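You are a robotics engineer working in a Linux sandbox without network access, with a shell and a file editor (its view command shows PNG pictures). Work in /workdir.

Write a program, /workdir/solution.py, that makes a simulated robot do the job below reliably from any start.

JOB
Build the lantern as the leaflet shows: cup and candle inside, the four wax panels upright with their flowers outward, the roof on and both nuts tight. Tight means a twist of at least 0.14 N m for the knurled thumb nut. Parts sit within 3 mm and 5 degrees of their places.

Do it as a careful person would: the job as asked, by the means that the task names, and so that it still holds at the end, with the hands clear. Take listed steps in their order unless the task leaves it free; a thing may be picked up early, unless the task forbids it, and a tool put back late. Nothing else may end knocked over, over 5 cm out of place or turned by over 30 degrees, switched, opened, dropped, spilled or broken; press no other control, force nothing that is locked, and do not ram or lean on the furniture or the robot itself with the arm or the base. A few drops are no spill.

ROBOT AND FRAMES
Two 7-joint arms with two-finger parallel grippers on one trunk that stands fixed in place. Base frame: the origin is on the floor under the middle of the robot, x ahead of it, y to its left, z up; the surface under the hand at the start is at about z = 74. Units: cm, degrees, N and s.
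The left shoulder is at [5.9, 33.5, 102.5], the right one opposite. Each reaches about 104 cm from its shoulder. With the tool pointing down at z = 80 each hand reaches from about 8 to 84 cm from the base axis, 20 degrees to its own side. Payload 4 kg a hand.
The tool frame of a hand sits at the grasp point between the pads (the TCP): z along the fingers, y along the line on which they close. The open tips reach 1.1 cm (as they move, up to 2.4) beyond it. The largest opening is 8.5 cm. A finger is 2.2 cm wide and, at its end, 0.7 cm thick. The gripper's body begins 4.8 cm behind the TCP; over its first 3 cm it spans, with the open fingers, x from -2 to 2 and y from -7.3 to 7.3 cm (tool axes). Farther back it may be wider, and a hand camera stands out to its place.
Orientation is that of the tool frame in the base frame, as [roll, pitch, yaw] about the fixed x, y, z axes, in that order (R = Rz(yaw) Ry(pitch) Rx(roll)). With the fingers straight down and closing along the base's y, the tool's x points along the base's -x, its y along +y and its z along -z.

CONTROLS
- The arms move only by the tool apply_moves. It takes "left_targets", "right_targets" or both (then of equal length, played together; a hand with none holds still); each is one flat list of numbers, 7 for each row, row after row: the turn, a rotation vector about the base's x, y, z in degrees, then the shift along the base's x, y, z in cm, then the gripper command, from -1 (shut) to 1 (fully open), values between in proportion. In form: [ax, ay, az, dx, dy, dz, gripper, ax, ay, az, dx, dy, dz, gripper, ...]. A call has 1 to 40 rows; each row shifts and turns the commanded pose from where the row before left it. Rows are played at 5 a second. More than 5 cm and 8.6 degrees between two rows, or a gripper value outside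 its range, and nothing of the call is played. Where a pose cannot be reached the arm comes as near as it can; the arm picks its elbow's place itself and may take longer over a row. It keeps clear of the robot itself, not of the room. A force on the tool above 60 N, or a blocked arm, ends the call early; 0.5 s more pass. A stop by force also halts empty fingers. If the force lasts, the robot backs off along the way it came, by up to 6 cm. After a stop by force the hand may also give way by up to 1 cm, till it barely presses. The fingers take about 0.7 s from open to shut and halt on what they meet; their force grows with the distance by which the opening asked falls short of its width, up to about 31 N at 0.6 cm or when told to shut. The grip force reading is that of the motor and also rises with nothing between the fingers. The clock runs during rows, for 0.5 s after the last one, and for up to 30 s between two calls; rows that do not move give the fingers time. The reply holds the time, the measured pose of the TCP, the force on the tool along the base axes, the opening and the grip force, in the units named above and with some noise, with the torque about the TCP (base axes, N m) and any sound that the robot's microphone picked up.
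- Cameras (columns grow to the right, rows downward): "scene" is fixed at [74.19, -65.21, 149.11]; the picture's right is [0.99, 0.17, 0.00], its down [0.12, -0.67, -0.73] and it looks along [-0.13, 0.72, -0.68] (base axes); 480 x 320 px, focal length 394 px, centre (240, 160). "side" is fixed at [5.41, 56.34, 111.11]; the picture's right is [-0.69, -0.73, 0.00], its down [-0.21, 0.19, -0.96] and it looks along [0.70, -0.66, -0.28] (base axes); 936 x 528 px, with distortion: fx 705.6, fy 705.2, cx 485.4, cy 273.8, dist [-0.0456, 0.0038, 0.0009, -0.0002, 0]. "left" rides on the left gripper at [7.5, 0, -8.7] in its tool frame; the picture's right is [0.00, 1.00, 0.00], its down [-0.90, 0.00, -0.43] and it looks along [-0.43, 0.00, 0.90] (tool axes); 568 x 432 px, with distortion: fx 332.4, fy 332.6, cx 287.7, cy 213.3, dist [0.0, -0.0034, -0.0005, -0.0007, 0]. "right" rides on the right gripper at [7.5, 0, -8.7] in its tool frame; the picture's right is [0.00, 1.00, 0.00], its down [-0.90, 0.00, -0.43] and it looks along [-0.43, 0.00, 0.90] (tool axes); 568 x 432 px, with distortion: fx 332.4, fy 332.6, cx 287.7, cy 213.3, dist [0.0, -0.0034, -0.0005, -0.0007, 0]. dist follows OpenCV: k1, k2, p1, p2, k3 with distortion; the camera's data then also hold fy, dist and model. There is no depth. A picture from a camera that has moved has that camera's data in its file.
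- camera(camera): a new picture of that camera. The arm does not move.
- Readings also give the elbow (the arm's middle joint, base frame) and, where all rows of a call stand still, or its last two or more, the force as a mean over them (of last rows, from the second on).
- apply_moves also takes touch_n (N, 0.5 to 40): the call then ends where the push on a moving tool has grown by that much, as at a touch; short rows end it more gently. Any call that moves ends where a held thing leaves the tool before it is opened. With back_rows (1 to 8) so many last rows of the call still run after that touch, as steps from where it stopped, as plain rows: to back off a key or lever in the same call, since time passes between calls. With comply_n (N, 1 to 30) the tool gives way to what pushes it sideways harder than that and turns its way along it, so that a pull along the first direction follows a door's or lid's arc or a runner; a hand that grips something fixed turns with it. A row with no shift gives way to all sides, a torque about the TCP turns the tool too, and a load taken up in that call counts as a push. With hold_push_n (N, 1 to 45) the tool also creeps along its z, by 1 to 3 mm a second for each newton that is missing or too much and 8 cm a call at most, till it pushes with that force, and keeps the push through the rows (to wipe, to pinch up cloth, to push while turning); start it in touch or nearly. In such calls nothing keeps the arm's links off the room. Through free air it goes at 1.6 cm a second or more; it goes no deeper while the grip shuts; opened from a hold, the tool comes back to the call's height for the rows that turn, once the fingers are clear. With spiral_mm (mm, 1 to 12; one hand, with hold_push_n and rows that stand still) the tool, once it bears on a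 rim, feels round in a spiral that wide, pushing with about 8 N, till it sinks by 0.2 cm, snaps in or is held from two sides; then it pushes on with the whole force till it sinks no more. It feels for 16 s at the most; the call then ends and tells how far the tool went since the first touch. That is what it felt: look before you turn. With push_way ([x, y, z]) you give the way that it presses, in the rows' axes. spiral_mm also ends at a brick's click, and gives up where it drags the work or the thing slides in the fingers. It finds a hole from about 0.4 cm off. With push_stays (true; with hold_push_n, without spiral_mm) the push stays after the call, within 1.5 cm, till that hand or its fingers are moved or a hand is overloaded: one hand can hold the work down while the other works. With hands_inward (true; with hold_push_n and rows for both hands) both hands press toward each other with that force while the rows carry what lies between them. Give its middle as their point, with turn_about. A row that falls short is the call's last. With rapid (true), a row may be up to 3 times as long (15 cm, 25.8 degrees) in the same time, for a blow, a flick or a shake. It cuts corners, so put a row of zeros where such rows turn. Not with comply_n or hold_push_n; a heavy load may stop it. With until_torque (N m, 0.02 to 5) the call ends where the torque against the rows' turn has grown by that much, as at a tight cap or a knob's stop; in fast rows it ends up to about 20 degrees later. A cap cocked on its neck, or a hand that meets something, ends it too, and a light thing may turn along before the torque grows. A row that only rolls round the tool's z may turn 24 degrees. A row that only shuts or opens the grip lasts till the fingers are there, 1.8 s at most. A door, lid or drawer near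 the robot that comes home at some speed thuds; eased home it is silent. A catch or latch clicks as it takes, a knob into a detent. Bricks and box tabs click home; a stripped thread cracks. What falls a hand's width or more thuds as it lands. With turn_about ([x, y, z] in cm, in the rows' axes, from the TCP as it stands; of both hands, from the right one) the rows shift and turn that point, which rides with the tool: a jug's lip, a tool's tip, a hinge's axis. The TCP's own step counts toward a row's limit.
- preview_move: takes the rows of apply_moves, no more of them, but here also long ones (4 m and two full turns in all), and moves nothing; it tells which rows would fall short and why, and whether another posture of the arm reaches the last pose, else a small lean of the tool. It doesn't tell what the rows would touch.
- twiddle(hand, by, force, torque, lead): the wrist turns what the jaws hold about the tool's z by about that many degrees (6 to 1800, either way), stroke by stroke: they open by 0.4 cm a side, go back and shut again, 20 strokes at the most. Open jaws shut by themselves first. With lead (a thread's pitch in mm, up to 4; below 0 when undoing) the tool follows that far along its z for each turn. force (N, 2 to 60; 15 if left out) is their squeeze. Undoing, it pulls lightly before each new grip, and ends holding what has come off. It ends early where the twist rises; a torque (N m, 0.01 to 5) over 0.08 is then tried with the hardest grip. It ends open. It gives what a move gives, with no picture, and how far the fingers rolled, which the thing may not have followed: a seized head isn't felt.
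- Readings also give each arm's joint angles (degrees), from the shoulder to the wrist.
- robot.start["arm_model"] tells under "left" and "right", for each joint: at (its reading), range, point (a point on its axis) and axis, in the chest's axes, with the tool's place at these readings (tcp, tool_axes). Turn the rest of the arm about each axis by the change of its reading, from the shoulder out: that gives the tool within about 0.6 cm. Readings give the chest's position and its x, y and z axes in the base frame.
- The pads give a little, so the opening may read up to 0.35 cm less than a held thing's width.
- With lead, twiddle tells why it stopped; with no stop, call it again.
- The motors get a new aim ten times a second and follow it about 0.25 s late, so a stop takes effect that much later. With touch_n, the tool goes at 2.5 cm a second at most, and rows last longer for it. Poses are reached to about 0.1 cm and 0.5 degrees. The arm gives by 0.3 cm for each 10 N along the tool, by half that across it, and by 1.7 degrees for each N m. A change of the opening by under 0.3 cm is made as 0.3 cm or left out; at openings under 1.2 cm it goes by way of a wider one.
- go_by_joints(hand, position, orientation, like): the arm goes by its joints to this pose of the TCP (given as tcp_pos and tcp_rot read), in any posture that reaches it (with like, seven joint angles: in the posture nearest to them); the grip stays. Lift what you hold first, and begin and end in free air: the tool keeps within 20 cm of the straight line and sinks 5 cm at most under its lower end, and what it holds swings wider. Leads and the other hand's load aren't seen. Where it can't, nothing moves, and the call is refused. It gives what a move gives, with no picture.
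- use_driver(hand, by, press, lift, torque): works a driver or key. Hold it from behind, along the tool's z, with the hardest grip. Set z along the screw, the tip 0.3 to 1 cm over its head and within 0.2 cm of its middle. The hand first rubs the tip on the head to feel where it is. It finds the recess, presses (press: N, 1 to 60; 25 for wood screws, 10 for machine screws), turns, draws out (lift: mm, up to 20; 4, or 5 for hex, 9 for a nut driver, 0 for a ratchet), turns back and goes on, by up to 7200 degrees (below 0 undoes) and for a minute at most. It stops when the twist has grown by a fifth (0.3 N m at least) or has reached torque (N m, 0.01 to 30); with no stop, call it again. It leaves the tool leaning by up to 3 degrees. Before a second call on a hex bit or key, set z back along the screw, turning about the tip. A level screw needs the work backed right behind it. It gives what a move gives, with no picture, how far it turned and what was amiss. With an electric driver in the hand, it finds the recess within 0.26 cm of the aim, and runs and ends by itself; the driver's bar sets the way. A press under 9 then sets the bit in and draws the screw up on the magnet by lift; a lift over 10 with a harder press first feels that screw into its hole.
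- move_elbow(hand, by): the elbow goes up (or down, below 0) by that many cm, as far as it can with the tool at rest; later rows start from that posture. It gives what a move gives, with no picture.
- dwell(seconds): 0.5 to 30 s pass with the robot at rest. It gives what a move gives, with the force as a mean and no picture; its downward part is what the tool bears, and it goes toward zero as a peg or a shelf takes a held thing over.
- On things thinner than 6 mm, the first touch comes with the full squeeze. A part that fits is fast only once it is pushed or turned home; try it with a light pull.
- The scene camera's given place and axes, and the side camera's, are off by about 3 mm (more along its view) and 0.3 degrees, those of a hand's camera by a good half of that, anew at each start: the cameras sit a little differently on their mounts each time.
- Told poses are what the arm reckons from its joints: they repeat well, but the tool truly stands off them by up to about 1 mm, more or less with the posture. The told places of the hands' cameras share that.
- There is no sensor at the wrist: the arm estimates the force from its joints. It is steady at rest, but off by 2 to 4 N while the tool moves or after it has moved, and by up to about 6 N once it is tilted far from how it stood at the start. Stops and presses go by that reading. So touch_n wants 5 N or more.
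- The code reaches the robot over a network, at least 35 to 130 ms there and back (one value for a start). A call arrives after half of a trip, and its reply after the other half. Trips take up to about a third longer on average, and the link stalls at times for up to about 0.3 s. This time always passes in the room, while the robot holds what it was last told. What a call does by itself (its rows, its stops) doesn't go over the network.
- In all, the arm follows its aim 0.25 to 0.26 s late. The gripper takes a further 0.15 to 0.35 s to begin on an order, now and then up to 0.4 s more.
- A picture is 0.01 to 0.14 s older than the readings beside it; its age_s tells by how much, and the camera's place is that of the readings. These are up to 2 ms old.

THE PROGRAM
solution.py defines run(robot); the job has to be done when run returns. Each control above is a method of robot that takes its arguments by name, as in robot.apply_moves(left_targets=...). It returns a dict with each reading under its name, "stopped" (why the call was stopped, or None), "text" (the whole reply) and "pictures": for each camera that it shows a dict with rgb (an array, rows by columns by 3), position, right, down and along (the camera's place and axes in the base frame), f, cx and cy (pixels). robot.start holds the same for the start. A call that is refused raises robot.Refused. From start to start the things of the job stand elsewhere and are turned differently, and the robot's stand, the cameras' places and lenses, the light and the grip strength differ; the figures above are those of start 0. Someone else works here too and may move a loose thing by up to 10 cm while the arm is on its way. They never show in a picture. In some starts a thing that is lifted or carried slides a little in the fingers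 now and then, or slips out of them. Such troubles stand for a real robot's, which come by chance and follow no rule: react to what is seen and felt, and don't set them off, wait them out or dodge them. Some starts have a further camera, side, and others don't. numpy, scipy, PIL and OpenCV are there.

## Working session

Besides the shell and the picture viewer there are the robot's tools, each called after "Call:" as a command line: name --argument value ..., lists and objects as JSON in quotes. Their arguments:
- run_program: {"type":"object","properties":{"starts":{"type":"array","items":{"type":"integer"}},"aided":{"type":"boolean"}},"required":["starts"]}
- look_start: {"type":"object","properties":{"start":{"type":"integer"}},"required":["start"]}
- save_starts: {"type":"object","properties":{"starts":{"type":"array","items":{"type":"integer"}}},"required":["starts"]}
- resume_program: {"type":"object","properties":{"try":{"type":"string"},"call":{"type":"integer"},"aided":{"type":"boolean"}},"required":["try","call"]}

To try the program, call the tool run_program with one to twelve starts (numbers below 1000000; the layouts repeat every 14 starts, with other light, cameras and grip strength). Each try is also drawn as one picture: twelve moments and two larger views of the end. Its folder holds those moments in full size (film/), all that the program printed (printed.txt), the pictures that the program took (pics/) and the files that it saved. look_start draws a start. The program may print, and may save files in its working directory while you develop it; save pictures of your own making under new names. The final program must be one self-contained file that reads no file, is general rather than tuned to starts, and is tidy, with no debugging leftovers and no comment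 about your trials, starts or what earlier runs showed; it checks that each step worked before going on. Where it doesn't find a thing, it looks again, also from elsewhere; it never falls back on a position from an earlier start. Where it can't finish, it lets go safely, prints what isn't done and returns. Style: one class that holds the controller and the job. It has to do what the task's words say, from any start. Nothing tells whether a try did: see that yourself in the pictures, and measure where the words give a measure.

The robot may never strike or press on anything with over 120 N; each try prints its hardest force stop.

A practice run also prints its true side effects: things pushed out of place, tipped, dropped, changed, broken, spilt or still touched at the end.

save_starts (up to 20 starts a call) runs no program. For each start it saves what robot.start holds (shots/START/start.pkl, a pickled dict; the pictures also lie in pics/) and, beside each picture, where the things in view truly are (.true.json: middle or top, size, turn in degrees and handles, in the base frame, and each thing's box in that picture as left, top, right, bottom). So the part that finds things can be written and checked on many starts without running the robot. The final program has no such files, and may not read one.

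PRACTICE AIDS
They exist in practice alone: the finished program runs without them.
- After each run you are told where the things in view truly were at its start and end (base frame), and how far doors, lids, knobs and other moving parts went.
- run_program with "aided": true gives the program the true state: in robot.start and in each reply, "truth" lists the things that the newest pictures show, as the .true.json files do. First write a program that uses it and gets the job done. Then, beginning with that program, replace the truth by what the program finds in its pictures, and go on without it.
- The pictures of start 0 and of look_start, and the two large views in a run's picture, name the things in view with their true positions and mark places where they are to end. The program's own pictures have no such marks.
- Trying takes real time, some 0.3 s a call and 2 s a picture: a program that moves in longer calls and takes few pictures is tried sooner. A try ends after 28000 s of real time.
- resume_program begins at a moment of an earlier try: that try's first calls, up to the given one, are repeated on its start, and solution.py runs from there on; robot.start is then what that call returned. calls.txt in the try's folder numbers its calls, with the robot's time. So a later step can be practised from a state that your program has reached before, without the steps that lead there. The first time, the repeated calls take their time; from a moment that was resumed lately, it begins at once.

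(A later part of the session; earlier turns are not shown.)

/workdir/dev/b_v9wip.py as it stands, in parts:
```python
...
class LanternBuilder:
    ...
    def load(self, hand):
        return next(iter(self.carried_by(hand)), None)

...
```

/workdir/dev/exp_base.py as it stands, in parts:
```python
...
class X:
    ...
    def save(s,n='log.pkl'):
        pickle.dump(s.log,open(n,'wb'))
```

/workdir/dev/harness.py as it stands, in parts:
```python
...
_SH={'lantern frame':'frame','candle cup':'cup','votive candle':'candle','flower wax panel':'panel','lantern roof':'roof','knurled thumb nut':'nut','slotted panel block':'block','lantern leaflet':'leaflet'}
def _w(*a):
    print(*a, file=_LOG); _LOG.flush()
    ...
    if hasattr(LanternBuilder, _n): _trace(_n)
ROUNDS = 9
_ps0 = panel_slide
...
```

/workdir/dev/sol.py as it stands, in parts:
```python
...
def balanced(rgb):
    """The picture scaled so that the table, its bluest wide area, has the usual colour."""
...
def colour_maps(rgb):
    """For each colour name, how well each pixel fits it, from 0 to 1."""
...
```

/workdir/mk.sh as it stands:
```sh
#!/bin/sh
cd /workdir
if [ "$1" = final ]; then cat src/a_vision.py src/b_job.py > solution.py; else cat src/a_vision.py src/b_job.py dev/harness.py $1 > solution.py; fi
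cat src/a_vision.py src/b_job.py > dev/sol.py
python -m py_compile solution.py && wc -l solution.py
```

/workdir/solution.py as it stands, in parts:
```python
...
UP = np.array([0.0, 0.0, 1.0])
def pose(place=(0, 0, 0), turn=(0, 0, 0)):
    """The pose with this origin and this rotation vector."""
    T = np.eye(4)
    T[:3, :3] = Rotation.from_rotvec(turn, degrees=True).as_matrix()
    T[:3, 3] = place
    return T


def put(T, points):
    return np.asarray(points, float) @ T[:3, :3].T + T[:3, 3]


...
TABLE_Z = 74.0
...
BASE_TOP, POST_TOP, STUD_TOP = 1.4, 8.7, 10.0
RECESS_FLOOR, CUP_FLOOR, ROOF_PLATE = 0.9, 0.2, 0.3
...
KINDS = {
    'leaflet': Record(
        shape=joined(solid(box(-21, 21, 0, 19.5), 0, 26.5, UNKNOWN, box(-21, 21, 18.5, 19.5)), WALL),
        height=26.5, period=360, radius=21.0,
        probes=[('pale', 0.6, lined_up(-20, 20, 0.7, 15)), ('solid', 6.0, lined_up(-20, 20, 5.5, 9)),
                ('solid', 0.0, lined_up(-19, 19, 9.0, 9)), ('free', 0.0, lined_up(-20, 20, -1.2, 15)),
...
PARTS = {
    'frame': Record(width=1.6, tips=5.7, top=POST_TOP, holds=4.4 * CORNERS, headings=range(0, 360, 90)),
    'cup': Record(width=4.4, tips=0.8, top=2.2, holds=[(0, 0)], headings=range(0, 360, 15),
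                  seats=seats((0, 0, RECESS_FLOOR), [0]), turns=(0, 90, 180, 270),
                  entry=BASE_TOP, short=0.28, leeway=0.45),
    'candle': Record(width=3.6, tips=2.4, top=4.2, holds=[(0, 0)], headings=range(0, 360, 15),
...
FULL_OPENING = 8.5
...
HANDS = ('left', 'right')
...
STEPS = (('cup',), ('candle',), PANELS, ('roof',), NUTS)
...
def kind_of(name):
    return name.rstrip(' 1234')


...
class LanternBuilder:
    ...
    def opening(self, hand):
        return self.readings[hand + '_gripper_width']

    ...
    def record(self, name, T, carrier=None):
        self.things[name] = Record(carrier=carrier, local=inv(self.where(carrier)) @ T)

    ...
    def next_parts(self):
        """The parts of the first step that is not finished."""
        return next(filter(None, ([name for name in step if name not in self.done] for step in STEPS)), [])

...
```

Call:
run_program --starts '[280,281,282,283,284,285,286,287,288,289,290,291]'

```text
start 280: the program ran to its end; ended at 862 s after 300 calls; force stops 0; side effects: none; picture: runs/027_start280/film.png
truly, at the start (base frame, cm): lantern frame middle [67.8, 8.7, 79.0], turned -160.0 degrees; candle cup middle [64.6, -17.5, 75.1], turned 61.0 degrees; votive candle middle [71.1, -21.2, 76.7], turned -114.0 degrees; flower wax panel middle [51.1, 16.0, 78.2], turned -40.0 degrees; flower wax panel middle [54.1, 19.6, 78.2], turned -40.0 degrees; flower wax panel middle [57.2, 23.3, 78.2], turned -40.0 degrees; flower wax panel middle [60.3, 27.0, 78.2], turned -40.0 degrees; lantern roof middle [83.4, -9.5, 76.3], turned -53.0 degrees; knurled thumb nut middle [59.7, -4.6, 74.8], turned 74.0 degrees; knurled thumb nut middle [79.6, 0.6, 74.8], turned -45.0 degrees; slotted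 panel block middle [55.7, 21.5, 75.0], turned -40.0 degrees; lantern leaflet middle [80.9, 29.8, 87.3], turned -40.0 degrees
truly, at the end (base frame, cm): lantern frame middle [60.7, 6.6, 79.0], turned -132.0 degrees; candle cup middle [60.7, 6.6, 76.0], turned 109.0 degrees; votive candle middle [60.8, 6.7, 77.8], turned -80.0 degrees; flower wax panel middle [57.7, 3.3, 79.0], turned -42.0 degrees; flower wax panel middle [63.9, 3.6, 79.0], turned 48.0 degrees; flower wax panel middle [57.5, 9.5, 79.0], turned -132.0 degrees; flower wax panel middle [63.6, 9.8, 79.0], turned 138.0 degrees; lantern roof middle [60.7, 6.6, 85.0], turned -132.0 degrees; knurled thumb nut middle [60.3, 13.1, 83.8], turned 84.0 degrees; knurled thumb nut middle [61.0, 0.1, 83.8], turned 4.0 degrees; slotted panel block middle [55.7, 21.5, 75.0], turned -40.0 degrees; lantern leaflet middle [80.9, 29.8, 87.3], turned -40.0 degrees
The lantern is built.

start 281: the program ran to its end; ended at 840 s after 288 calls; force stops 0; side effects: none; picture: runs/027_start281/film.png
truly, at the start (base frame, cm): lantern frame middle [70.0, 4.1, 79.0], turned 109.0 degrees; candle cup middle [67.8, -17.2, 75.1], turned -165.0 degrees; votive candle middle [73.5, -12.5, 76.7], turned -127.0 degrees; flower wax panel middle [45.8, 6.6, 78.2], turned -37.0 degrees; flower wax panel middle [48.7, 10.5, 78.2], turned -37.0 degrees; flower wax panel middle [51.6, 14.3, 78.2], turned -37.0 degrees; flower wax panel middle [54.5, 18.1, 78.2], turned -37.0 degrees; lantern roof middle [88.5, -16.5, 76.3], turned 117.0 degrees; knurled thumb nut middle [76.2, -20.4, 74.8], turned -16.0 degrees; knurled thumb nut middle [51.5, -10.4, 74.8], turned -89.0 degrees; slotted panel block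 middle [50.2, 12.4, 75.0], turned -37.0 degrees
truly, at the end (base frame, cm): lantern frame middle [57.9, -1.5, 79.0], turned 136.0 degrees; candle cup middle [58.0, -1.5, 76.0], turned -135.0 degrees; votive candle middle [58.0, -1.5, 77.8], turned -96.0 degrees; flower wax panel middle [54.9, -4.7, 79.0], turned -44.0 degrees; flower wax panel middle [61.1, -4.5, 79.0], turned 46.0 degrees; flower wax panel middle [54.8, 1.6, 79.0], turned -134.0 degrees; flower wax panel middle [61.0, 1.6, 79.0], turned 136.0 degrees; lantern roof middle [57.9, -1.5, 85.0], turned 136.0 degrees; knurled thumb nut middle [64.4, -1.4, 83.8], turned -4.0 degrees; knurled thumb nut middle [51.4, -1.6, 83.8], turned -148.0 degrees; slotted panel block middle [50.2, 12.4, 75.0], turned -37.0 degrees
The lantern is built.

start 282: the program ran to its end; ended at 782 s after 259 calls; force stops 0; side effects: none; picture: runs/027_start282/film.png
truly, at the start (base frame, cm): lantern frame middle [56.0, 0.9, 79.0], turned 135.0 degrees; candle cup middle [62.3, 18.0, 75.1], turned 93.0 degrees; votive candle middle [54.0, -15.1, 76.7], turned 150.0 degrees; flower wax panel middle [39.8, 2.4, 78.2], turned -39.0 degrees; flower wax panel middle [42.8, 6.2, 78.2], turned -39.0 degrees; flower wax panel middle [45.8, 9.9, 78.2], turned -39.0 degrees; flower wax panel middle [48.8, 13.7, 78.2], turned -39.0 degrees; lantern roof middle [70.8, -4.2, 76.3], turned -139.0 degrees; knurled thumb nut middle [59.5, 26.9, 74.8], turned 136.0 degrees; knurled thumb nut middle [65.1, 5.2, 74.8], turned 59.0 degrees; slotted panel block middle [44.3, 8.0, 75.0], turned -39.0 degrees
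truly, at the end (base frame, cm): lantern frame middle [56.0, 0.9, 79.0], turned 135.0 degrees; candle cup middle [56.1, 0.9, 76.0], turned 62.0 degrees; votive candle middle [56.1, 0.9, 77.8], turned 180.0 degrees; flower wax panel middle [59.1, -2.2, 79.0], turned 45.0 degrees; flower wax panel middle [52.8, -2.1, 79.0], turned -45.0 degrees; flower wax panel middle [53.0, 4.1, 79.0], turned -135.0 degrees; flower wax panel middle [59.2, 4.0, 79.0], turned 135.0 degrees; lantern roof middle [56.0, 0.9, 85.0], turned 135.0 degrees; knurled thumb nut middle [49.5, 0.9, 83.8], turned 63.0 degrees; knurled thumb nut middle [62.5, 0.9, 83.8], turned -22.0 degrees; slotted panel block middle [44.3, 8.0, 75.0], turned -39.0 degrees
The lantern is built.

start 283: the program ran to its end; ended at 880 s after 307 calls; force stops 0; side effects: none; picture: runs/027_start283/film.png
truly, at the start (base frame, cm): lantern frame middle [60.0, 0.0, 79.0], turned -58.0 degrees; candle cup middle [71.6, -29.1, 75.1], turned -77.0 degrees; votive candle middle [71.2, 5.1, 76.7], turned 126.0 degrees; flower wax panel middle [49.4, 10.0, 78.2], turned -28.0 degrees; flower wax panel middle [51.7, 14.3, 78.2], turned -28.0 degrees; flower wax panel middle [53.9, 18.5, 78.2], turned -28.0 degrees; flower wax panel middle [56.2, 22.8, 78.2], turned -28.0 degrees; lantern roof middle [79.3, -13.1, 76.3], turned 161.0 degrees; knurled thumb nut middle [34.5, 4.5, 74.8], turned 148.0 degrees; knurled thumb nut middle [46.3, -6.6, 74.8], turned -38.0 degrees; slotted panel block middle [52.8, 16.4, 75.0], turned -28.0 degrees; lantern leaflet middle [84.0, 20.3, 87.3], turned -50.0 degrees
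truly, at the end (base frame, cm): lantern frame middle [58.9, 0.0, 79.0], turned -58.0 degrees; candle cup middle [58.9, 0.0, 76.0], turned -45.0 degrees; votive candle middle [58.9, 0.0, 77.8], turned 41.0 degrees; flower wax panel middle [55.2, -2.3, 79.0], turned -58.0 degrees; flower wax panel middle [61.2, -3.6, 79.0], turned 32.0 degrees; flower wax panel middle [56.5, 3.7, 79.0], turned -148.0 degrees; flower wax panel middle [62.6, 2.3, 79.0], turned 122.0 degrees; lantern roof middle [58.9, 0.0, 85.0], turned 122.0 degrees; knurled thumb nut middle [65.2, -1.4, 83.8], turned 84.0 degrees; knurled thumb nut middle [52.5, 1.5, 83.8], turned -1.0 degrees; slotted panel block middle [52.8, 16.4, 75.0], turned -28.0 degrees; lantern leaflet middle [84.0, 20.3, 87.3], turned -50.0 degrees
Setback: the panel 1 slipped out of the fingers.
Setback: the roof is no longer where it was.
The lantern is built.

start 284: the program ran to its end; ended at 947 s after 331 calls; force stops 0; side effects: none; picture: runs/027_start284/film.png
truly, at the start (base frame, cm): lantern frame middle [66.9, 6.8, 79.0], turned 128.0 degrees; candle cup middle [66.1, -8.4, 75.1], turned 90.0 degrees; votive candle middle [74.9, -3.0, 76.7], turned 21.0 degrees; flower wax panel middle [46.4, 14.0, 78.2], turned -48.0 degrees; flower wax panel middle [50.0, 17.3, 78.2], turned -48.0 degrees; flower wax panel middle [53.5, 20.5, 78.2], turned -48.0 degrees; flower wax panel middle [57.1, 23.7, 78.2], turned -48.0 degrees; lantern roof middle [91.1, -4.8, 76.3], turned 160.0 degrees; knurled thumb nut middle [72.1, -22.2, 74.8], turned 72.0 degrees; knurled thumb nut middle [54.2, 5.1, 74.8], turned 155.0 degrees; slotted panel block middle [51.8, 18.9, 75.0], turned -48.0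 degrees
truly, at the end (base frame, cm): lantern frame middle [64.0, 10.3, 79.0], turned 128.0 degrees; candle cup middle [64.0, 10.3, 76.0], turned 80.0 degrees; votive candle middle [64.1, 10.3, 77.8], turned 44.0 degrees; flower wax panel middle [60.6, 7.6, 79.0], turned -53.0 degrees; flower wax panel middle [66.7, 6.8, 79.0], turned 37.0 degrees; flower wax panel middle [61.4, 13.8, 79.0], turned -143.0 degrees; flower wax panel middle [67.5, 13.0, 79.0], turned 128.0 degrees; lantern roof middle [64.1, 10.3, 85.0], turned 128.0 degrees; knurled thumb nut middle [70.5, 9.5, 83.8], turned 42.0 degrees; knurled thumb nut middle [57.6, 11.2, 83.8], turned -153.0 degrees; slotted panel block middle [51.7, 18.9, 75.0], turned -48.0 degrees
Setback: the cup is no longer where it was.
The lantern is built.

start 285: the program ran to its end; ended at 785 s after 265 calls; force stops 0; side effects: none; picture: runs/027_start285/film.png
truly, at the start (base frame, cm): lantern frame middle [58.8, -5.4, 79.0], turned 166.0 degrees; candle cup middle [74.8, -13.4, 75.1], turned -21.0 degrees; votive candle middle [81.3, -10.0, 76.7], turned 125.0 degrees; flower wax panel middle [42.1, 5.1, 78.2], turned -62.0 degrees; flower wax panel middle [46.4, 7.4, 78.2], turned -62.0 degrees; flower wax panel middle [50.6, 9.6, 78.2], turned -62.0 degrees; flower wax panel middle [54.9, 11.8, 78.2], turned -62.0 degrees; lantern roof middle [70.9, -33.3, 76.3], turned -38.0 degrees; knurled thumb nut middle [57.7, -21.9, 74.8], turned 84.0 degrees; knurled thumb nut middle [36.5, -2.3, 74.8], turned 171.0 degrees; slotted panel block middle [48.5, 8.5, 75.0], turned -62.0 degrees
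truly, at the end (base frame, cm): lantern frame middle [58.7, -5.4, 79.0], turned 166.0 degrees; candle cup middle [58.8, -5.3, 76.0], turned -50.0 degrees; votive candle middle [58.8, -5.3, 77.8], turned 112.0 degrees; flower wax panel middle [54.4, -4.3, 79.0], turned -104.0 degrees; flower wax panel middle [59.7, -1.0, 79.0], turned 166.0 degrees; flower wax panel middle [57.7, -9.6, 79.0], turned -14.0 degrees; flower wax panel middle [62.9, -6.4, 79.0], turned 76.0 degrees; lantern roof middle [58.7, -5.4, 85.0], turned -14.0 degrees; knurled thumb nut middle [53.1, -8.7, 83.8], turned 29.0 degrees; knurled thumb nut middle [64.3, -2.0, 83.8], turned 88.0 degrees; slotted panel block middle [48.5, 8.5, 75.0], turned -62.0 degrees
The lantern is built.

start 286: the program ran to its end; ended at 1237 s after 581 calls; force stops 0; side effects: none; picture: runs/027_start286/film.png
truly, at the start (base frame, cm): lantern frame middle [59.8, 3.0, 79.0], turned -142.0 degrees; candle cup middle [70.6, -33.9, 75.1], turned 144.0 degrees; votive candle middle [55.1, -9.6, 76.7], turned 21.0 degrees; flower wax panel middle [46.4, 7.8, 78.2], turned -37.0 degrees; flower wax panel middle [49.3, 11.7, 78.2], turned -37.0 degrees; flower wax panel middle [52.2, 15.5, 78.2], turned -37.0 degrees; flower wax panel middle [55.0, 19.4, 78.2], turned -37.0 degrees; lantern roof middle [74.1, -11.3, 76.3], turned -90.0 degrees; knurled thumb nut middle [52.6, -15.1, 74.8], turned -120.0 degrees; knurled thumb nut middle [66.5, -23.7, 74.8], turned -75.0 degrees; slotted panel block middle [50.7, 13.6, 75.0], turned -37.0 degrees; lantern leaflet middle [78.9, 19.3, 87.3], turned -45.0 degrees
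truly, at the end (base frame, cm): 
Setback: the panel 2 slipped out of the fingers.
Setback: the nut 2 slipped out of the fingers.
Setback: the upturned nut 2 is no longer where it was.
Setback: the upturned nut 2 slipped out of the fingers.
Not done: nut 2.

start 287: the program ran to its end; ended at 879 s after 303 calls; force stops 0; side effects: none; picture: runs/027_start287/film.png
truly, at the start (base frame, cm): lantern frame middle [73.3, 15.5, 79.0], turned 173.0 degrees; candle cup middle [61.2, -9.4, 75.1], turned 131.0 degrees; votive candle middle [56.1, 6.5, 76.7], turned 137.0 degrees; flower wax panel middle [47.2, 15.6, 78.2], turned -55.0 degrees; flower wax panel middle [51.1, 18.4, 78.2], turned -55.0 degrees; flower wax panel middle [55.1, 21.2, 78.2], turned -55.0 degrees; flower wax panel middle [59.0, 23.9, 78.2], turned -55.0 degrees; lantern roof middle [86.8, -3.5, 76.3], turned -44.0 degrees; knurled thumb nut middle [92.3, 4.7, 74.8], turned -58.0 degrees; knurled thumb nut middle [69.5, -4.5, 74.8], turned 137.0 degrees; slotted panel block middle [53.1, 19.8, 75.0], turned -55.0 degrees
truly, at the end (base frame, cm): lantern frame middle [65.0, 11.8, 79.0], turned -143.0 degrees; candle cup middle [65.0, 11.8, 76.0], turned 123.0 degrees; votive candle middle [65.1, 11.7, 77.8], turned 54.0 degrees; flower wax panel middle [61.6, 9.1, 79.0], turned -53.0 degrees; flower wax panel middle [67.6, 8.2, 79.0], turned 37.0 degrees; flower wax panel middle [62.4, 15.3, 79.0], turned -143.0 degrees; flower wax panel middle [68.5, 14.4, 79.0], turned 127.0 degrees; lantern roof middle [65.1, 11.8, 85.0], turned 37.0 degrees; knurled thumb nut middle [64.1, 5.3, 83.8], turned -179.0 degrees; knurled thumb nut middle [65.9, 18.2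, 83.8], turned 118.0 degrees; slotted panel block middle [53.1, 19.8, 75.0], turned -55.0 degrees
The lantern is built.

start 288: the program ran to its end; ended at 827 s after 277 calls; force stops 0; side effects: none; picture: runs/027_start288/film.png
truly, at the start (base frame, cm): lantern frame middle [66.2, 1.8, 79.0], turned 83.0 degrees; candle cup middle [41.9, 6.2, 75.1], turned 57.0 degrees; votive candle middle [72.1, -22.9, 76.7], turned -30.0 degrees; flower wax panel middle [45.3, 15.9, 78.2], turned -43.0 degrees; flower wax panel middle [48.5, 19.4, 78.2], turned -43.0 degrees; flower wax panel middle [51.8, 22.9, 78.2], turned -43.0 degrees; flower wax panel middle [55.1, 26.4, 78.2], turned -43.0 degrees; lantern roof middle [84.1, -4.1, 76.3], turned -153.0 degrees; knurled thumb nut middle [71.8, 13.6, 74.8], turned -114.0 degrees; knurled thumb nut middle [60.6, 12.0, 74.8], turned 73.0 degrees; slotted panel block middle [50.2, 21.2, 75.0], turned -43.0 degrees
truly, at the end (base frame, cm): lantern frame middle [57.6, 0.8, 79.0], turned 82.0 degrees; candle cup middle [57.6, 0.8, 76.0], turned 109.0 degrees; votive candle middle [57.7, 0.8, 77.8], turned -52.0 degrees; flower wax panel middle [56.9, -3.5, 79.0], turned -8.0 degrees; flower wax panel middle [53.3, 1.4, 79.0], turned -98.0 degrees; flower wax panel middle [61.9, 0.1, 79.0], turned 82.0 degrees; flower wax panel middle [58.2, 5.2, 79.0], turned 173.0 degrees; lantern roof middle [57.5, 0.9, 85.0], turned -98.0 degrees; knurled thumb nut middle [53.6, 6.0, 83.8], turned -133.0 degrees; knurled thumb nut middle [61.5, -4.4, 83.8], turned -18.0 degrees; slotted panel block middle [50.2, 21.2, 75.0], turned -43.0 degrees
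The lantern is built.

start 289: the program ran to its end; ended at 815 s after 281 calls; force stops 0; side effects: none; picture: runs/027_start289/film.png
truly, at the start (base frame, cm): lantern frame middle [61.0, -22.5, 79.0], turned -133.0 degrees; candle cup middle [59.9, -6.6, 75.1], turned 62.0 degrees; votive candle middle [63.1, 6.4, 76.7], turned 1.0 degrees; flower wax panel middle [39.1, 11.1, 78.2], turned -73.0 degrees; flower wax panel middle [43.7, 12.5, 78.2], turned -73.0 degrees; flower wax panel middle [48.3, 13.8, 78.2], turned -73.0 degrees; flower wax panel middle [52.9, 15.2, 78.2], turned -73.0 degrees; lantern roof middle [74.9, -14.1, 76.3], turned -110.0 degrees; knurled thumb nut middle [64.9, -0.5, 74.8], turned 128.0 degrees; knurled thumb nut middle [54.4, -3.7, 74.8], turned 168.0 degrees; slotted panel block middle [46.0, 13.2, 75.0], turned -73.0 degrees; lantern leaflet middle [80.1, 18.0, 87.3], turned -39.0 degrees
truly, at the end (base frame, cm): lantern frame middle [44.5, -6.7, 79.0], turned -146.0 degrees; candle cup middle [44.5, -6.7, 76.0], turned 96.0 degrees; votive candle middle [44.5, -6.7, 77.8], turned -53.0 degrees; flower wax panel middle [40.8, -9.1, 79.0], turned -56.0 degrees; flower wax panel middle [42.0, -3.0, 79.0], turned -146.0 degrees; flower wax panel middle [46.9, -10.3, 79.0], turned 34.0 degrees; flower wax panel middle [48.2, -4.2, 79.0], turned 124.0 degrees; lantern roof middle [44.5, -6.6, 85.0], turned 34.0 degrees; knurled thumb nut middle [45.7, -0.3, 83.8], turned 106.0 degrees; knurled thumb nut middle [43.2, -13.1, 83.8], turned 146.0 degrees; slotted panel block middle [46.0, 13.2, 75.0], turned -73.0 degrees; lantern leaflet middle [80.1, 18.0, 87.3], turned -39.0 degrees
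Setback: the candle is no longer where it was.
The lantern is built.

start 290: the program ran to its end; ended at 952 s after 366 calls; force stops 0; side effects: none; picture: runs/027_start290/film.png
truly, at the start (base frame, cm): lantern frame middle [69.5, 10.2, 79.0], turned -56.0 degrees; candle cup middle [63.2, -0.3, 75.1], turned 58.0 degrees; votive candle middle [72.3, -19.8, 76.7], turned -61.0 degrees; flower wax panel middle [51.7, 19.2, 78.2], turned -58.0 degrees; flower wax panel middle [55.8, 21.8, 78.2], turned -58.0 degrees; flower wax panel middle [59.8, 24.3, 78.2], turned -58.0 degrees; flower wax panel middle [63.9, 26.9, 78.2], turned -58.0 degrees; lantern roof middle [87.9, -5.8, 76.3], turned -56.0 degrees; knurled thumb nut middle [49.1, 1.6, 74.8], turned -13.0 degrees; knurled thumb nut middle [81.3, 4.2, 74.8], turned -36.0 degrees; slotted panel block middle [57.8, 23.0, 75.0], turned -58.0 degrees
truly, at the end (base frame, cm): lantern frame middle [64.1, 12.1, 79.0], turned -55.0 degrees; candle cup middle [64.2, 12.1, 76.0], turned -26.0 degrees; votive candle middle [64.2, 12.1, 77.8], turned -84.0 degrees; flower wax panel middle [60.5, 9.6, 79.0], turned -55.0 degrees; flower wax panel middle [66.6, 8.5, 79.0], turned 35.0 degrees; flower wax panel middle [61.6, 15.8, 79.0], turned -145.0 degrees; flower wax panel middle [67.7, 14.6, 79.0], turned 125.0 degrees; lantern roof middle [64.2, 12.1, 85.0], turned -55.0 degrees; knurled thumb nut middle [57.7, 13.3, 83.8], turned -67.0 degrees; knurled thumb nut middle [70.5, 11.0, 83.8], turned -36.0 degrees; slotted panel block middle [57.7, 23.0, 75.0], turned -58.0 degrees
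Setback: the cup is no longer where it was.
Setback: the panel 1 slipped out of the fingers.
Setback: the roof slipped out of the fingers.
Setback: the roof slipped out of the fingers.
The lantern is built.

start 291: the program ran to its end; ended at 845 s after 312 calls; force stops 0; side effects: none; picture: runs/027_start291/film.png
truly, at the start (base frame, cm): lantern frame middle [67.7, 5.3, 79.0], turned -129.0 degrees; candle cup middle [80.1, -8.3, 75.1], turned 64.0 degrees; votive candle middle [57.6, -13.8, 76.7], turned 85.0 degrees; flower wax panel middle [40.2, -1.7, 78.2], turned -36.0 degrees; flower wax panel middle [43.0, 2.2, 78.2], turned -36.0 degrees; flower wax panel middle [45.9, 6.0, 78.2], turned -36.0 degrees; flower wax panel middle [48.7, 9.9, 78.2], turned -36.0 degrees; lantern roof middle [72.3, -28.7, 76.3], turned -138.0 degrees; knurled thumb nut middle [56.6, -6.3, 74.8], turned 98.0 degrees; knurled thumb nut middle [69.2, -8.1, 74.8], turned -153.0 degrees; lantern leaflet middle [77.1, 25.7, 87.3], turned -51.0 degrees; slotted panel block middle [44.5, 4.1, 75.0], turned -36.0 degrees
truly, at the end (base frame, cm): lantern frame middle [60.7, 4.1, 79.0], turned -114.0 degrees; candle cup middle [60.7, 4.2, 76.0], turned 84.0 degrees; votive candle middle [60.7, 4.2, 77.8], turned 131.0 degrees; flower wax panel middle [62.6, 8.2, 79.0], turned 156.0 degrees; flower wax panel middle [64.8, 2.4, 79.0], turned 66.0 degrees; flower wax panel middle [58.9, 0.1, 79.0], turned -24.0 degrees; flower wax panel middle [56.7, 6.0, 79.0], turned -115.0 degrees; lantern roof middle [60.8, 4.1, 85.0], turned -114.0 degrees; knurled thumb nut middle [58.5, 10.2, 83.8], turned 148.0 degrees; knurled thumb nut middle [63.0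, -1.9, 83.8], turned -86.0 degrees; lantern leaflet middle [77.1, 25.7, 87.3], turned -51.0 degrees; slotted panel block middle [44.5, 4.1, 75.0], turned -36.0 degrees
Setback: the cup slipped out of the fingers.
Setback: the roof slipped out of the fingers.
The lantern is built.
```

```bash
cd /workdir && ls runs/027_start286 runs/027_start286/pics | head -30; ls runs/027_start286/pics | wc -l; tail -5 runs/027_start286/calls.txt | cut -c1-300; diff <(sed -n '/def build/,$p' dev/b_v8.py) <(sed -n '/def go_on/,$p' src/b_job.py); grep -n "ROUNDS" dev/b_v8.py; python -c "
from PIL import Image
im=Image.open('runs/027_start286/film.png'); print(im.size); im.thumbnail((1100,1100)); im.save('/tmp/a.png')"
```

```text
runs/027_start286:
calls.txt
film
film.png
pics
printed.txt
solution.py

runs/027_start286/pics:
000_left.json
000_left.png
000_right.json
000_right.png
000_scene.json
000_scene.png
000_side.json
000_side.png
007_left.json
007_left.png
010_left.json
010_left.png
014_right.json
014_right.png
016_right.json
016_right.png
020_left.json
020_left.png
023_left.json
023_left.png
025_left.json
334
577 1228.0 s apply_moves
578 1230.2 s apply_moves
579 1231.7 s apply_moves
580 1233.5 s apply_moves
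581 1236.8 s apply_moves
0a1,10
>     def go_on(self):
>         """Looks over the table, then sees to a fallen part or else fits the parts that are left."""
>         self.empty_hands()
>         self.survey()
>         self.ready_frame()
>         if lying := [name for name in self.things if kind_of(name) in LYING]:
>             self.tip(lying[0])
>         while self.next_parts() and not lying:
>             self.install(self.next_parts())
> 
2c12,14
<         for _ in range(SETBACKS):
---
>         rounds = dead_ends = 0
>         while self.next_parts() and rounds < ROUNDS and dead_ends < DEAD_ENDS:
>             rounds += 1
4,12c16
<                 self.empty_hands()
<                 self.survey()
<                 self.ready_frame()
<                 if lying := [name for name in self.things if kind_of(name) in LYING]:
<                     self.tip(lying[0])
<                     continue
<                 while self.next_parts():
<                     self.install(self.next_parts())
<                 break
---
>                 self.go_on()
13a18
>                 dead_ends += isinstance(trouble, NoWay)
(1280, 1000)
```

View /tmp/a.png

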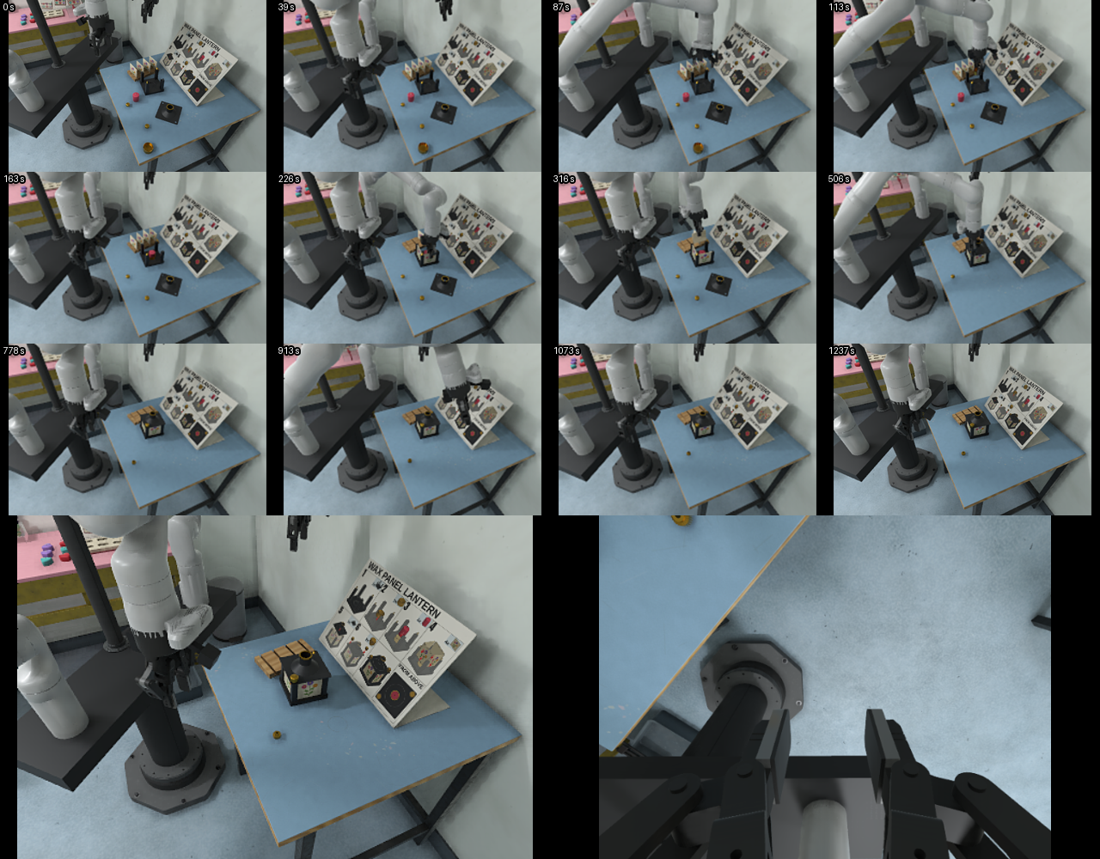

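```bash
cd /workdir && grep -n "SETBACKS" dev/b_v8.py | head -2; sed -i 's/^ROUNDS = 9/ROUNDS = 14/' dev/harness.py && cat dev/a_v8.py dev/b_v8.py dev/harness.py > solution.py && echo "SETBACKS = 14" >> solution.py && python -m py_compile solution.py; cat dev/lg.sh dev/lt.sh dev/lp.sh
```

```text
19:SETBACKS = 12           # after so many the job is given up
871:        for _ in range(SETBACKS):
#!/bin/sh
# lg.sh RUNPREFIX  : compact log
sed -e 's/\(VIEW [0-9]*\) .*/\1/' -e 's/  */ /g' -e 's/, /,/g' /workdir/runs/$1*/log.txt
#!/bin/sh
# lt.sh RUN : log with only nut/candle truth, without posture fits
sed -e 's/\(VIEW [0-9]*\) .*\(candle[^ ]* [^ ]* [^ ]*\) .*roof[^ ]* [^ ]* [^ ]*/\1 \2/' -e 's/\(VIEW [0-9]*\) .*roof[^ ]* [^ ]* [^ ]*/\1/' -e 's/block\[.*//' -e 's/  */ /g' -e 's/, /,/g' -e 's/ apply / /' /workdir/runs/$1*/log.txt | grep -v "fit \(frame\|block\|roof\|cup\)\|flowers\|^ fit *$"
#!/bin/sh
# lp.sh RUN : toppled-panel log
python3 - "$1" <<'P'
import sys,re,glob
L=open(glob.glob(f'/workdir/runs/{sys.argv[1]}*/log.txt')[0]).read().split('\n'); last=None; fits=[]
for l in L:
    l=re.sub(r' +',' ',l).replace(', ',',').replace('[ ','[').replace(' ]',']')
    if l.startswith(' fit toppled'): fits.append(l); continue
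    if fits: print(max(fits,key=lambda s:float(s.split()[4])).replace('toppled panel','tp')); fits=[]
    if 'VIEW' in l:
        t=' '.join(p for p in re.findall(r'(?:panel|block)\[[^ ]*',l) if 't' in p.split(']')[1] or ('78.2]' not in p and '79.0]' not in p and '75.0]' not in p))
        print(' '+' '.join(l.split()[:3]),t if t!=last else ''); last=t; continue
    if 'flowers' in l or 'mount' in l or re.match(r' fit (frame|roof|cup|nut|candle)',l): continue
    print(re.sub(r' J3,7 \S+','',l.replace(' apply ',' '))[:200])
P
```

Call:
run_program --starts '[286]' --aided true

```text
start 286: the program ran to its end; ended at 896 s after 326 calls; force stops 0; side effects: none; picture: runs/028_start286/film.png
truly, at the start (base frame, cm): lantern frame middle [59.8, 3.0, 79.0], turned -142.0 degrees; candle cup middle [70.6, -33.9, 75.1], turned 144.0 degrees; votive candle middle [55.1, -9.6, 76.7], turned 21.0 degrees; flower wax panel middle [46.4, 7.8, 78.2], turned -37.0 degrees; flower wax panel middle [49.3, 11.7, 78.2], turned -37.0 degrees; flower wax panel middle [52.2, 15.5, 78.2], turned -37.0 degrees; flower wax panel middle [55.0, 19.4, 78.2], turned -37.0 degrees; lantern roof middle [74.1, -11.3, 76.3], turned -90.0 degrees; knurled thumb nut middle [52.6, -15.1, 74.8], turned -120.0 degrees; knurled thumb nut middle [66.5, -23.7, 74.8], turned -75.0 degrees; slotted panel block middle [50.7, 13.6, 75.0], turned -37.0 degrees; lantern leaflet middle [78.9, 19.3, 87.3], turned -45.0 degrees
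truly, at the end (base frame, cm): lantern frame middle [59.8, 3.0, 79.0], turned -141.0 degrees; candle cup middle [59.9, 3.1, 76.0], turned -178.0 degrees; votive candle middle [59.9, 3.0, 77.8], turned 30.0 degrees; flower wax panel middle [56.4, 0.3, 79.0], turned -51.0 degrees; flower wax panel middle [62.6, -0.5, 79.0], turned 38.0 degrees; flower wax panel middle [63.4, 5.7, 79.0], turned 129.0 degrees; flower wax panel middle [57.1, 6.4, 79.0], turned -141.0 degrees; lantern roof middle [59.9, 2.9, 85.0], turned -142.0 degrees; knurled thumb nut middle [60.6, 9.5, 83.8], turned -120.0 degrees; knurled thumb nut middle [59.1, -3.5, 83.8], turned -76.0 degrees; slotted panel block middle [50.7, 13.6, 75.0], turned -37.0 degrees; lantern leaflet middle [78.9, 19.3, 87.3], turned -45.0 degrees
Setback: the panel 2 slipped out of the fingers.
Setback: the panel 2 slipped out of the fingers.
The lantern is built.
```

```bash
cd /workdir && cat dev/mkresume.py; cat runs/027_start286/pics/025_left.json | head -30; python - <<'P'
import glob,json,re,numpy as np
calls={int(l.split()[0]):l.strip() for l in open('/workdir/runs/027_start286/calls.txt') if l[0].isdigit()}
out=[]
for f in sorted(glob.glob('/workdir/runs/027_start286/pics/*.json')):
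    n=int(f.split('/')[-1][:3])
    if n<255: continue
    j=json.load(open(f)); p=np.array(j['position']); a=np.array(j['along']); q=p+a*(75-p[2])/a[2]
    out.append(f"{n}{f.split('_')[-1][0]}:z{p[2]:.0f}({q[0]:.0f},{q[1]:.0f})")
print(' '.join(out))
P
```

```text
"""mkresume.py RUN VIEW -> dev/exp_resume.py : builder state at a logged view, for resume_program"""
from rv import *
run,k=sys.argv[1],int(sys.argv[2]); e=load(run)[k]; n=int(run.split('start')[1])%14
st=pickle.load(open(f'/workdir/shots/{n}/start.pkl','rb'))
L=lambda T:np.round(T,5).tolist()
things={a:L(T) for a,T in e['things'].items()}
open('/workdir/dev/exp_resume.py','w').write(f'''

_init0 = LanternBuilder.__init__
def _init(self, robot):
    robot.start = {{'chest position': {st['chest position']}, 'arm_model': {st['arm_model']}, **robot.start}}
    _init0(self, robot)
    things, carriers = {things}, {e['carriers']}
    for n in sorted(things, key=lambda n: carriers[n] is not None): self.record(n, np.array(things[n]), carriers[n])
    self.mount = {{h: np.array(T) for h, T in { {h:L(T) for h,T in e['mount'].items()} }.items()}}
    self.calibrated = self.crew(self.where('frame'))
    self.done = [n for step in STEPS for n in step if carriers.get(n) == 'frame']
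    self.origin = {{kind_of(n): Record(carrier=None, local=pose()) for n in self.done + self.next_parts()}}
    self.finger_order = {{h: 2 * self.opening(h) / FULL_OPENING - 1.01 for h in HANDS}}
    self.finger_order = {{h: float(np.clip(v, -1, 0.99)) for h, v in self.finger_order.items()}}
LanternBuilder.__init__ = _init
''')
print(e['call'],e['carriers'])
{"position": [71.63, -7.59, 117.29], "right": [-0.5247, -0.8513, 0.0015], "down": [-0.8456, 0.521, -0.1164], "along": [0.0982, -0.0624, -0.9932], "f": 332.4, "cx": 287.7, "cy": 213.3, "fy": 332.6, "dist": [0.0, -0.0034, -0.0005, -0.0007, 0], "model": "radial", "age_s": 0.044}256r:z92(75,-11) 266r:z93(68,-12) 268r:z91(69,-12) 275r:z90(69,-12) 277r:z99(55,9) 285r:z101(57,7) 287r:z101(51,2) 291r:z90(67,-24) 293r:z88(68,-23) 299r:z98(57,-5) 314r:z99(55,-3) 316r:z100(55,5) 318r:z90(53,-15) 320r:z88(54,-15) 330l:z116(48,16) 332l:z117(75,11) 336r:z116(50,-16) 338r:z117(82,-13) 340r:z100(57,-21) 342r:z100(51,-25) 344r:z100(58,-28) 348r:z90(56,-25) 350r:z88(57,-25) 361l:z116(48,16) 363l:z117(75,11) 367r:z116(50,-16) 369r:z117(82,-13) 372r:z100(61,-18) 374r:z100(55,-23) 376r:z100(62,-25) 379r:z90(59,-22) 381r:z88(60,-22) 394l:z116(48,16) 396l:z117(75,11) 400r:z116(50,-16) 402r:z117(82,-13) 404r:z100(61,-18) 406r:z100(55,-23) 408r:z100(62,-25) 412r:z90(59,-22) 414r:z88(59,-21) 426l:z116(48,16) 428l:z117(75,11) 432r:z116(50,-16) 434r:z117(82,-13) 436r:z100(60,-17) 439r:z100(55,-22) 441r:z100(62,-24) 444r:z90(60,-21) 446r:z88(60,-21) 458l:z116(48,16) 460l:z117(75,11) 464r:z116(50,-16) 467r:z117(82,-13) 469r:z100(60,-17) 471r:z100(55,-22) 473r:z100(62,-24) 476r:z90(59,-20) 478r:z88(59,-20) 482l:z116(48,16) 484l:z117(75,11) 488r:z116(50,-16) 490r:z117(82,-13) 493r:z100(60,-11) 495r:z100(55,-17) 497r:z100(62,-18) 500r:z90(59,-15) 502r:z88(60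,-15) 514l:z116(48,16) 516l:z117(75,11) 520r:z116(50,-16) 523r:z117(82,-13) 525r:z100(60,-12) 527r:z100(55,-17) 529r:z100(62,-19) 532r:z90(60,-16) 534r:z88(60,-17) 545l:z116(48,16) 547l:z117(75,11) 552r:z116(50,-15) 554r:z117(82,-13) 556r:z100(60,-12) 558r:z100(55,-17) 560r:z100(63,-19) 563r:z90(59,-16) 565r:z88(59,-15) 577l:z116(48,16) 579l:z117(75,11) 584r:z116(50,-16) 586r:z117(82,-13) 588r:z100(60,-12) 590r:z100(55,-17) 592r:z100(62,-19) 595r:z90(59,-16) 597r:z88(59,-17) 605l:z116(48,16) 607l:z117(75,11) 612r:z116(50,-15) 614r:z117(82,-13) 616r:z100(60,-12) 618r:z100(55,-17) 620r:z100(63,-19) 623r:z90(59,-16) 625r:z88(60,-15)
```

```bash
cd /workdir && cat > dev/sheet_nut.py <<'P'
import sys,glob,json,numpy as np,cv2
from sol import *
run=sys.argv[1]; ns=[int(a) for a in sys.argv[2].split(',')]; tiles=[]
for n in ns:
    f=glob.glob(f'/workdir/runs/{run}/pics/{n:03d}_*.png')[0]
    im=cv2.imread(f); m=colour_maps(balanced(im[...,::-1]))['gold']; m=cv2.blur(m,(25,25))
    y,x=np.unravel_index(m.argmax(),m.shape); r=40 if m.max()<.6 else 60
    p=cv2.copyMakeBorder(im,r,r,r,r,0)[y:y+2*r,x:x+2*r]; p=cv2.resize(p,(130,130),interpolation=cv2.INTER_CUBIC)
    cv2.putText(p,str(n),(2,12),0,.45,(0,0,255),1); tiles.append(p)
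while len(tiles)%8: tiles.append(tiles[0]*0)
cv2.imwrite('/tmp/a.png',np.vstack([np.hstack(tiles[i:i+8]) for i in range(0,len(tiles),8)]))
P
./mk.sh >/dev/null; cd dev && python sheet_nut.py 027_start286 342,344,348,350,374,376,379,381,406,408,412,414,439,441,444,446,471,473,476,478,495,497,500,502,527,529,532,534,558,560,563,565,590,592,595,597,618,620,623,625
```

```text
(no output)
```

View /tmp/a.png

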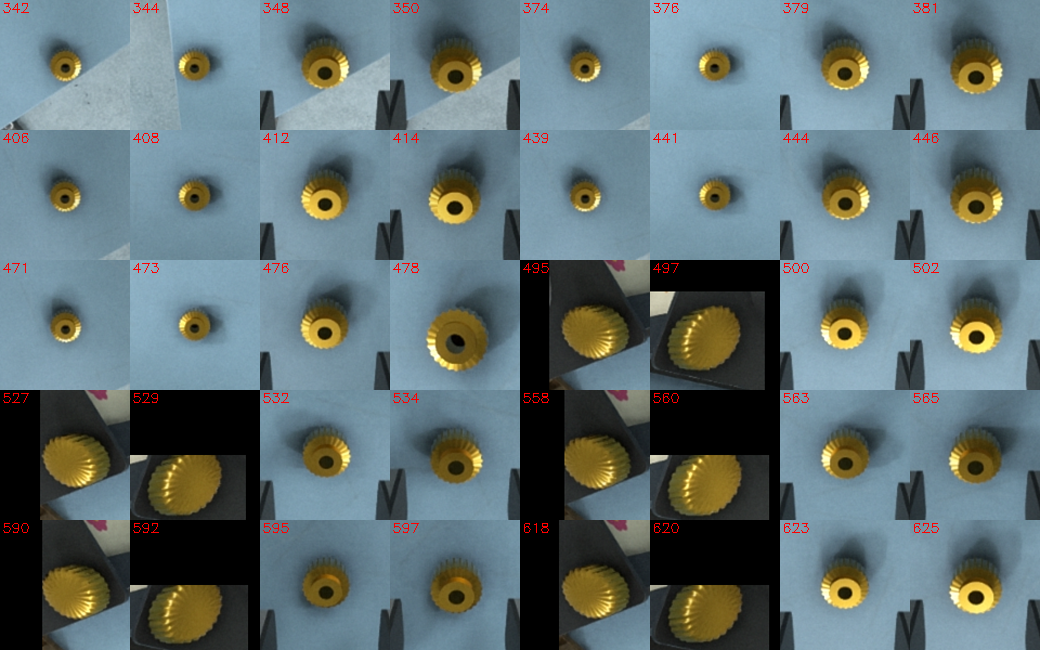

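```bash
cd /workdir && cat > dev/exp_truth.py <<'P'


# dev: resume from any moment with empty hands; what is fitted is read off the truth
_init0 = LanternBuilder.__init__
def _init(self, robot):
    robot.start = {'chest position': CHEST, 'arm_model': ARM, **robot.start}
    _init0(self, robot)
    tr = robot._r.camera(camera='scene').get('truth') or []
    tr = tr['things'] if isinstance(tr, dict) else tr
    _w(tr)
    fr = next(t for t in tr if _SH[t['name']] == 'frame'); F = pose((*fr['centre'][:2], TABLE_Z), fr['yaw'] * UP)
    self.record('frame', F)
    for step in STEPS:
        kind = kind_of(step[0]); names = list(step)
        for seat in PARTS[kind].seats:
            c = put(F @ seat, KINDS[kind].height / 2 * UP)
            if any(_SH[t['name']] == kind and norm(c - t['centre']) < 1.3 for t in tr) or (kind in ('cup', 'candle', 'panel') and any(_SH[t['name']] == 'roof' and t['centre'][2] > 84 for t in tr)):
                name = names.pop(0)
                if kind == 'nut': seat = pose((*seat[:2, 3], POST_TOP + ROOF_PLATE))
                self.record(name, F @ seat, 'frame'); self.done.append(name)
    self.origin = {kind_of(n): Record(carrier=None, local=pose()) for n in self.done + self.next_parts()}
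    self.finger_order = {h: float(np.clip(2 * self.opening(h) / FULL_OPENING - 1.01, -1, 0.99)) for h in HANDS}
    _w('RESUMED', self.done)
LanternBuilder.__init__ = _init
P
cat > dev/mktruth.sh <<'P'
#!/bin/sh
# mktruth.sh START [extra lines] -> solution.py that resumes from the truth
cd /workdir
python - $1 > /tmp/exp.py <<'Q'
import pickle,sys
st=pickle.load(open(f'/workdir/shots/{int(sys.argv[1])%14}/start.pkl','rb'))
print(f"\nCHEST={st['chest position']}\nARM={st['arm_model']}")
Q
cat dev/exp_truth.py >> /tmp/exp.py; echo "$2" >> /tmp/exp.py; ./mk.sh /tmp/exp.py
P
chmod +x dev/mktruth.sh; dev/mktruth.sh 286 "ROUNDS = 4"; sed -n '355,385p' runs/027_start286/calls.txt | tr '\n' ';'; cat dev/exp_tip.py
```

```text
1706 solution.py
355 793.3 s apply_moves;356 793.4 s camera;357 799.8 s apply_moves;358 799.9 s camera;359 804.5 s apply_moves;360 804.6 s camera;361 809.0 s apply_moves;362 809.0 s camera;363 818.3 s apply_moves;364 819.8 s apply_moves;365 819.9 s camera;366 820.9 s apply_moves;367 820.9 s camera;368 822.6 s apply_moves;369 823.3 s apply_moves;370 824.1 s apply_moves;371 825.2 s apply_moves;372 827.6 s apply_moves;373 829.8 s apply_moves;374 831.4 s apply_moves;375 833.1 s apply_moves;376 838.1 s apply_moves;377 839.4 s go_by_joints;378 841.8 s apply_moves;379 841.8 s camera;380 844.2 s apply_moves;381 844.2 s camera;382 847.4 s apply_moves;383 848.8 s apply_moves;384 851.1 s apply_moves;385 851.2 s camera;

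def _knock(b, name, part):
    """dev: tips a part the wrong way, to make a fallen one"""
    k = kind_of(name); K = KINDS[k]
    length = {'nut': 2.06, 'candle': 3.6, 'toppled nut': 1.7}[k]; height = {'nut': 1.7, 'candle': 4.2, 'toppled nut': 2.06}[k]
    T0 = b.things.pop(name).local
    T = T0 @ pose(turn=180 * UP) if K.period else pose(T0[:3, 3], _RNG.uniform(-180, 180) * UP)
    KINDS['fake'] = Record(shape=moved(K.shape, pose(turn=(180 if K.period else 0) * UP)), height=K.height, period=360, radius=K.radius, probes=K.probes,
                           tipped=pose((length / 2, 0, height / 2), (0, -90, 0)))
    PARTS['fake'] = part
    b.record('fake', T)
    b.tip('fake')


def _build(self):
    global _RNG
    _RNG = np.random.default_rng(int(self.readings['left_tcp_pos'][0] * 100))
    self.survey(); self.ready_frame()
    want = [list(NUTS)]; self.next_parts = lambda: want[0]; self.origin['nut'] = self.origin['candle'] = None
    def step(label, f):
        for _ in range(3):
            try: f(); break
            except Trouble as t:
                print(label, 'trouble', t); self.empty_hands(); self.survey()
        self.survey(); print(label, [n for n in self.things if kind_of(want[0][0]) in n])
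    def up():
        for n in list(self.things):
            if 'ed ' in n: self.tip(n)
    def over():
        name = next((n for n in self.things if 'toppled' in n), None)
        if name: _knock(self, name, PARTS['toppled nut'])
    step('lay', lambda: _knock(self, min((n for n in NUTS if n in self.things), key=lambda n: self.where(n)[0, 3]), Record(width=2.08, tips=0.45, top=1.3, holds=[(0, 0)], headings=(0, 180))))
    step('over', over); step('up', up); step('up', up)
    want[0] = ['candle']
    step('lay', lambda: _knock(self, 'candle', Record(width=3.6, tips=1.2, top=3.0, holds=[(0, 0)], headings=(0, 180))))
    step('up', up)
LanternBuilder.build = _build
```

Call:
resume_program --try "027_start286" --call 581 --aided true

```text
start 286: the program crashed; ended at 1237 s after 1 calls; force stops 0; side effects: none; picture: runs/029_start286/film.png
truly, at the start (base frame, cm): lantern frame middle [59.8, 3.0, 79.0], turned -142.0 degrees; candle cup middle [70.6, -33.9, 75.1], turned 144.0 degrees; votive candle middle [55.1, -9.6, 76.7], turned 21.0 degrees; flower wax panel middle [46.4, 7.8, 78.2], turned -37.0 degrees; flower wax panel middle [49.3, 11.7, 78.2], turned -37.0 degrees; flower wax panel middle [52.2, 15.5, 78.2], turned -37.0 degrees; flower wax panel middle [55.0, 19.4, 78.2], turned -37.0 degrees; lantern roof middle [74.1, -11.3, 76.3], turned -90.0 degrees; knurled thumb nut middle [52.6, -15.1, 74.8], turned -120.0 degrees; knurled thumb nut middle [66.5, -23.7, 74.8], turned -75.0 degrees; slotted panel block middle [50.7, 13.6, 75.0], turned -37.0 degrees; lantern leaflet middle [78.9, 19.3, 87.3], turned -45.0 degrees
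truly, at the end (base frame, cm): 
Traceback (most recent call last):
  File "solution.py", line 1663, in run
    b = _B[0] = LanternBuilder(_Robot(robot)); t = _time.process_time()
                ~~~~~~~~~~~~~~^^^^^^^^^^^^^^^
  File "solution.py", line 1692, in _init
    fr = next(t for t in tr if _SH[t['name']] == 'frame'); F = pose((*fr['centre'][:2], TABLE_Z), fr['yaw'] * UP)
StopIteration
```

```bash
cd /workdir && cat runs/029_start286/log.txt | cut -c1-900; ls runs/029_start286/pics | tail -4; tail -3 runs/028_start286/log.txt | cut -c1-700
```

```text
[]
637_scene.json
637_scene.png
    #325 apply r n15 t895.9 p[46.88, -33.54, 104.01] r[180.0, 0.1, 0.3] F[-0.1, -0.9, -1.0] w3.68 g0.1 J3,7 4.1,2.4  
FINAL frame[59.8, 3.0, 79.0]y-141 cup[59.9, 3.1, 76.0]y-178 candle[59.9, 3.0, 77.8]y30 panel[56.4, 0.3, 79.0]y-51 panel[62.6, -0.5, 79.0]y38 panel[63.4, 5.7, 79.0]y129 panel[57.1, 6.4, 79.0]y-141 roof[59.9, 2.9, 85.0]y-142 nut[60.6, 9.5, 83.8]y-120 nut[59.1, -3.5, 83.8]y-76 block[50.7, 13.6, 75.0]y-37 leaflet[78.9, 19.3, 87.3]y-45
END ['cup', 'candle', 'panel 4', 'panel 3', 'panel 1', 'panel 2', 'roof', 'nut 1', 'nut 2'] cpu 22.362320118000003 {'frame': '<[59.86  2.87 74.  ] y38.3 t0.0>', 'cup': '<[59.86  2.87 74.9 ] y38.3 t0.0>', 'candle': '<[59.86  2.87 75.1 ] y38.3 t0.0>', 'panel 4': '<[56.4   0.14 75.4 ] y-51.7 t0.0>', 'panel 3': '<[62.59 -0.58 75.4 ] y38.3 t0.0>', 'panel 1': '<[57.13  6.33 75.4 ] y-141.7 t0.0>', 'leaflet': '<[71.6 12.8 74. ] y-45.0 t0.0>', 'block': '<[50.79 13.51 74.  ] y143.2 t0.0>', 'roof': '<[59.86  2.87 82.7 ] y38.3 t0.0>', 'nut 1': '<[59.1  -3.59 83.  ] y38.3 t0.0>', 'nut 2': '<[60.61  9.34 83.  ] y38.3 t0.0>', 'panel 2': '<[63.31  5.6  75.4 ] y128.3 t0.0>'}
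```

```bash
cd /workdir && sed -i "s/^    _w(tr)$/    tr = tr or MANUAL/" dev/exp_truth.py && dev/mktruth.sh 286 "ROUNDS = 3
MANUAL = [dict(name='lantern frame', centre=[59.8,3,79], yaw=-142), dict(name='lantern roof', centre=[59.8,3,85]), dict(name='knurled thumb nut', centre=[59.1,-3.5,83.8])]"
```

```text
1707 solution.py
```

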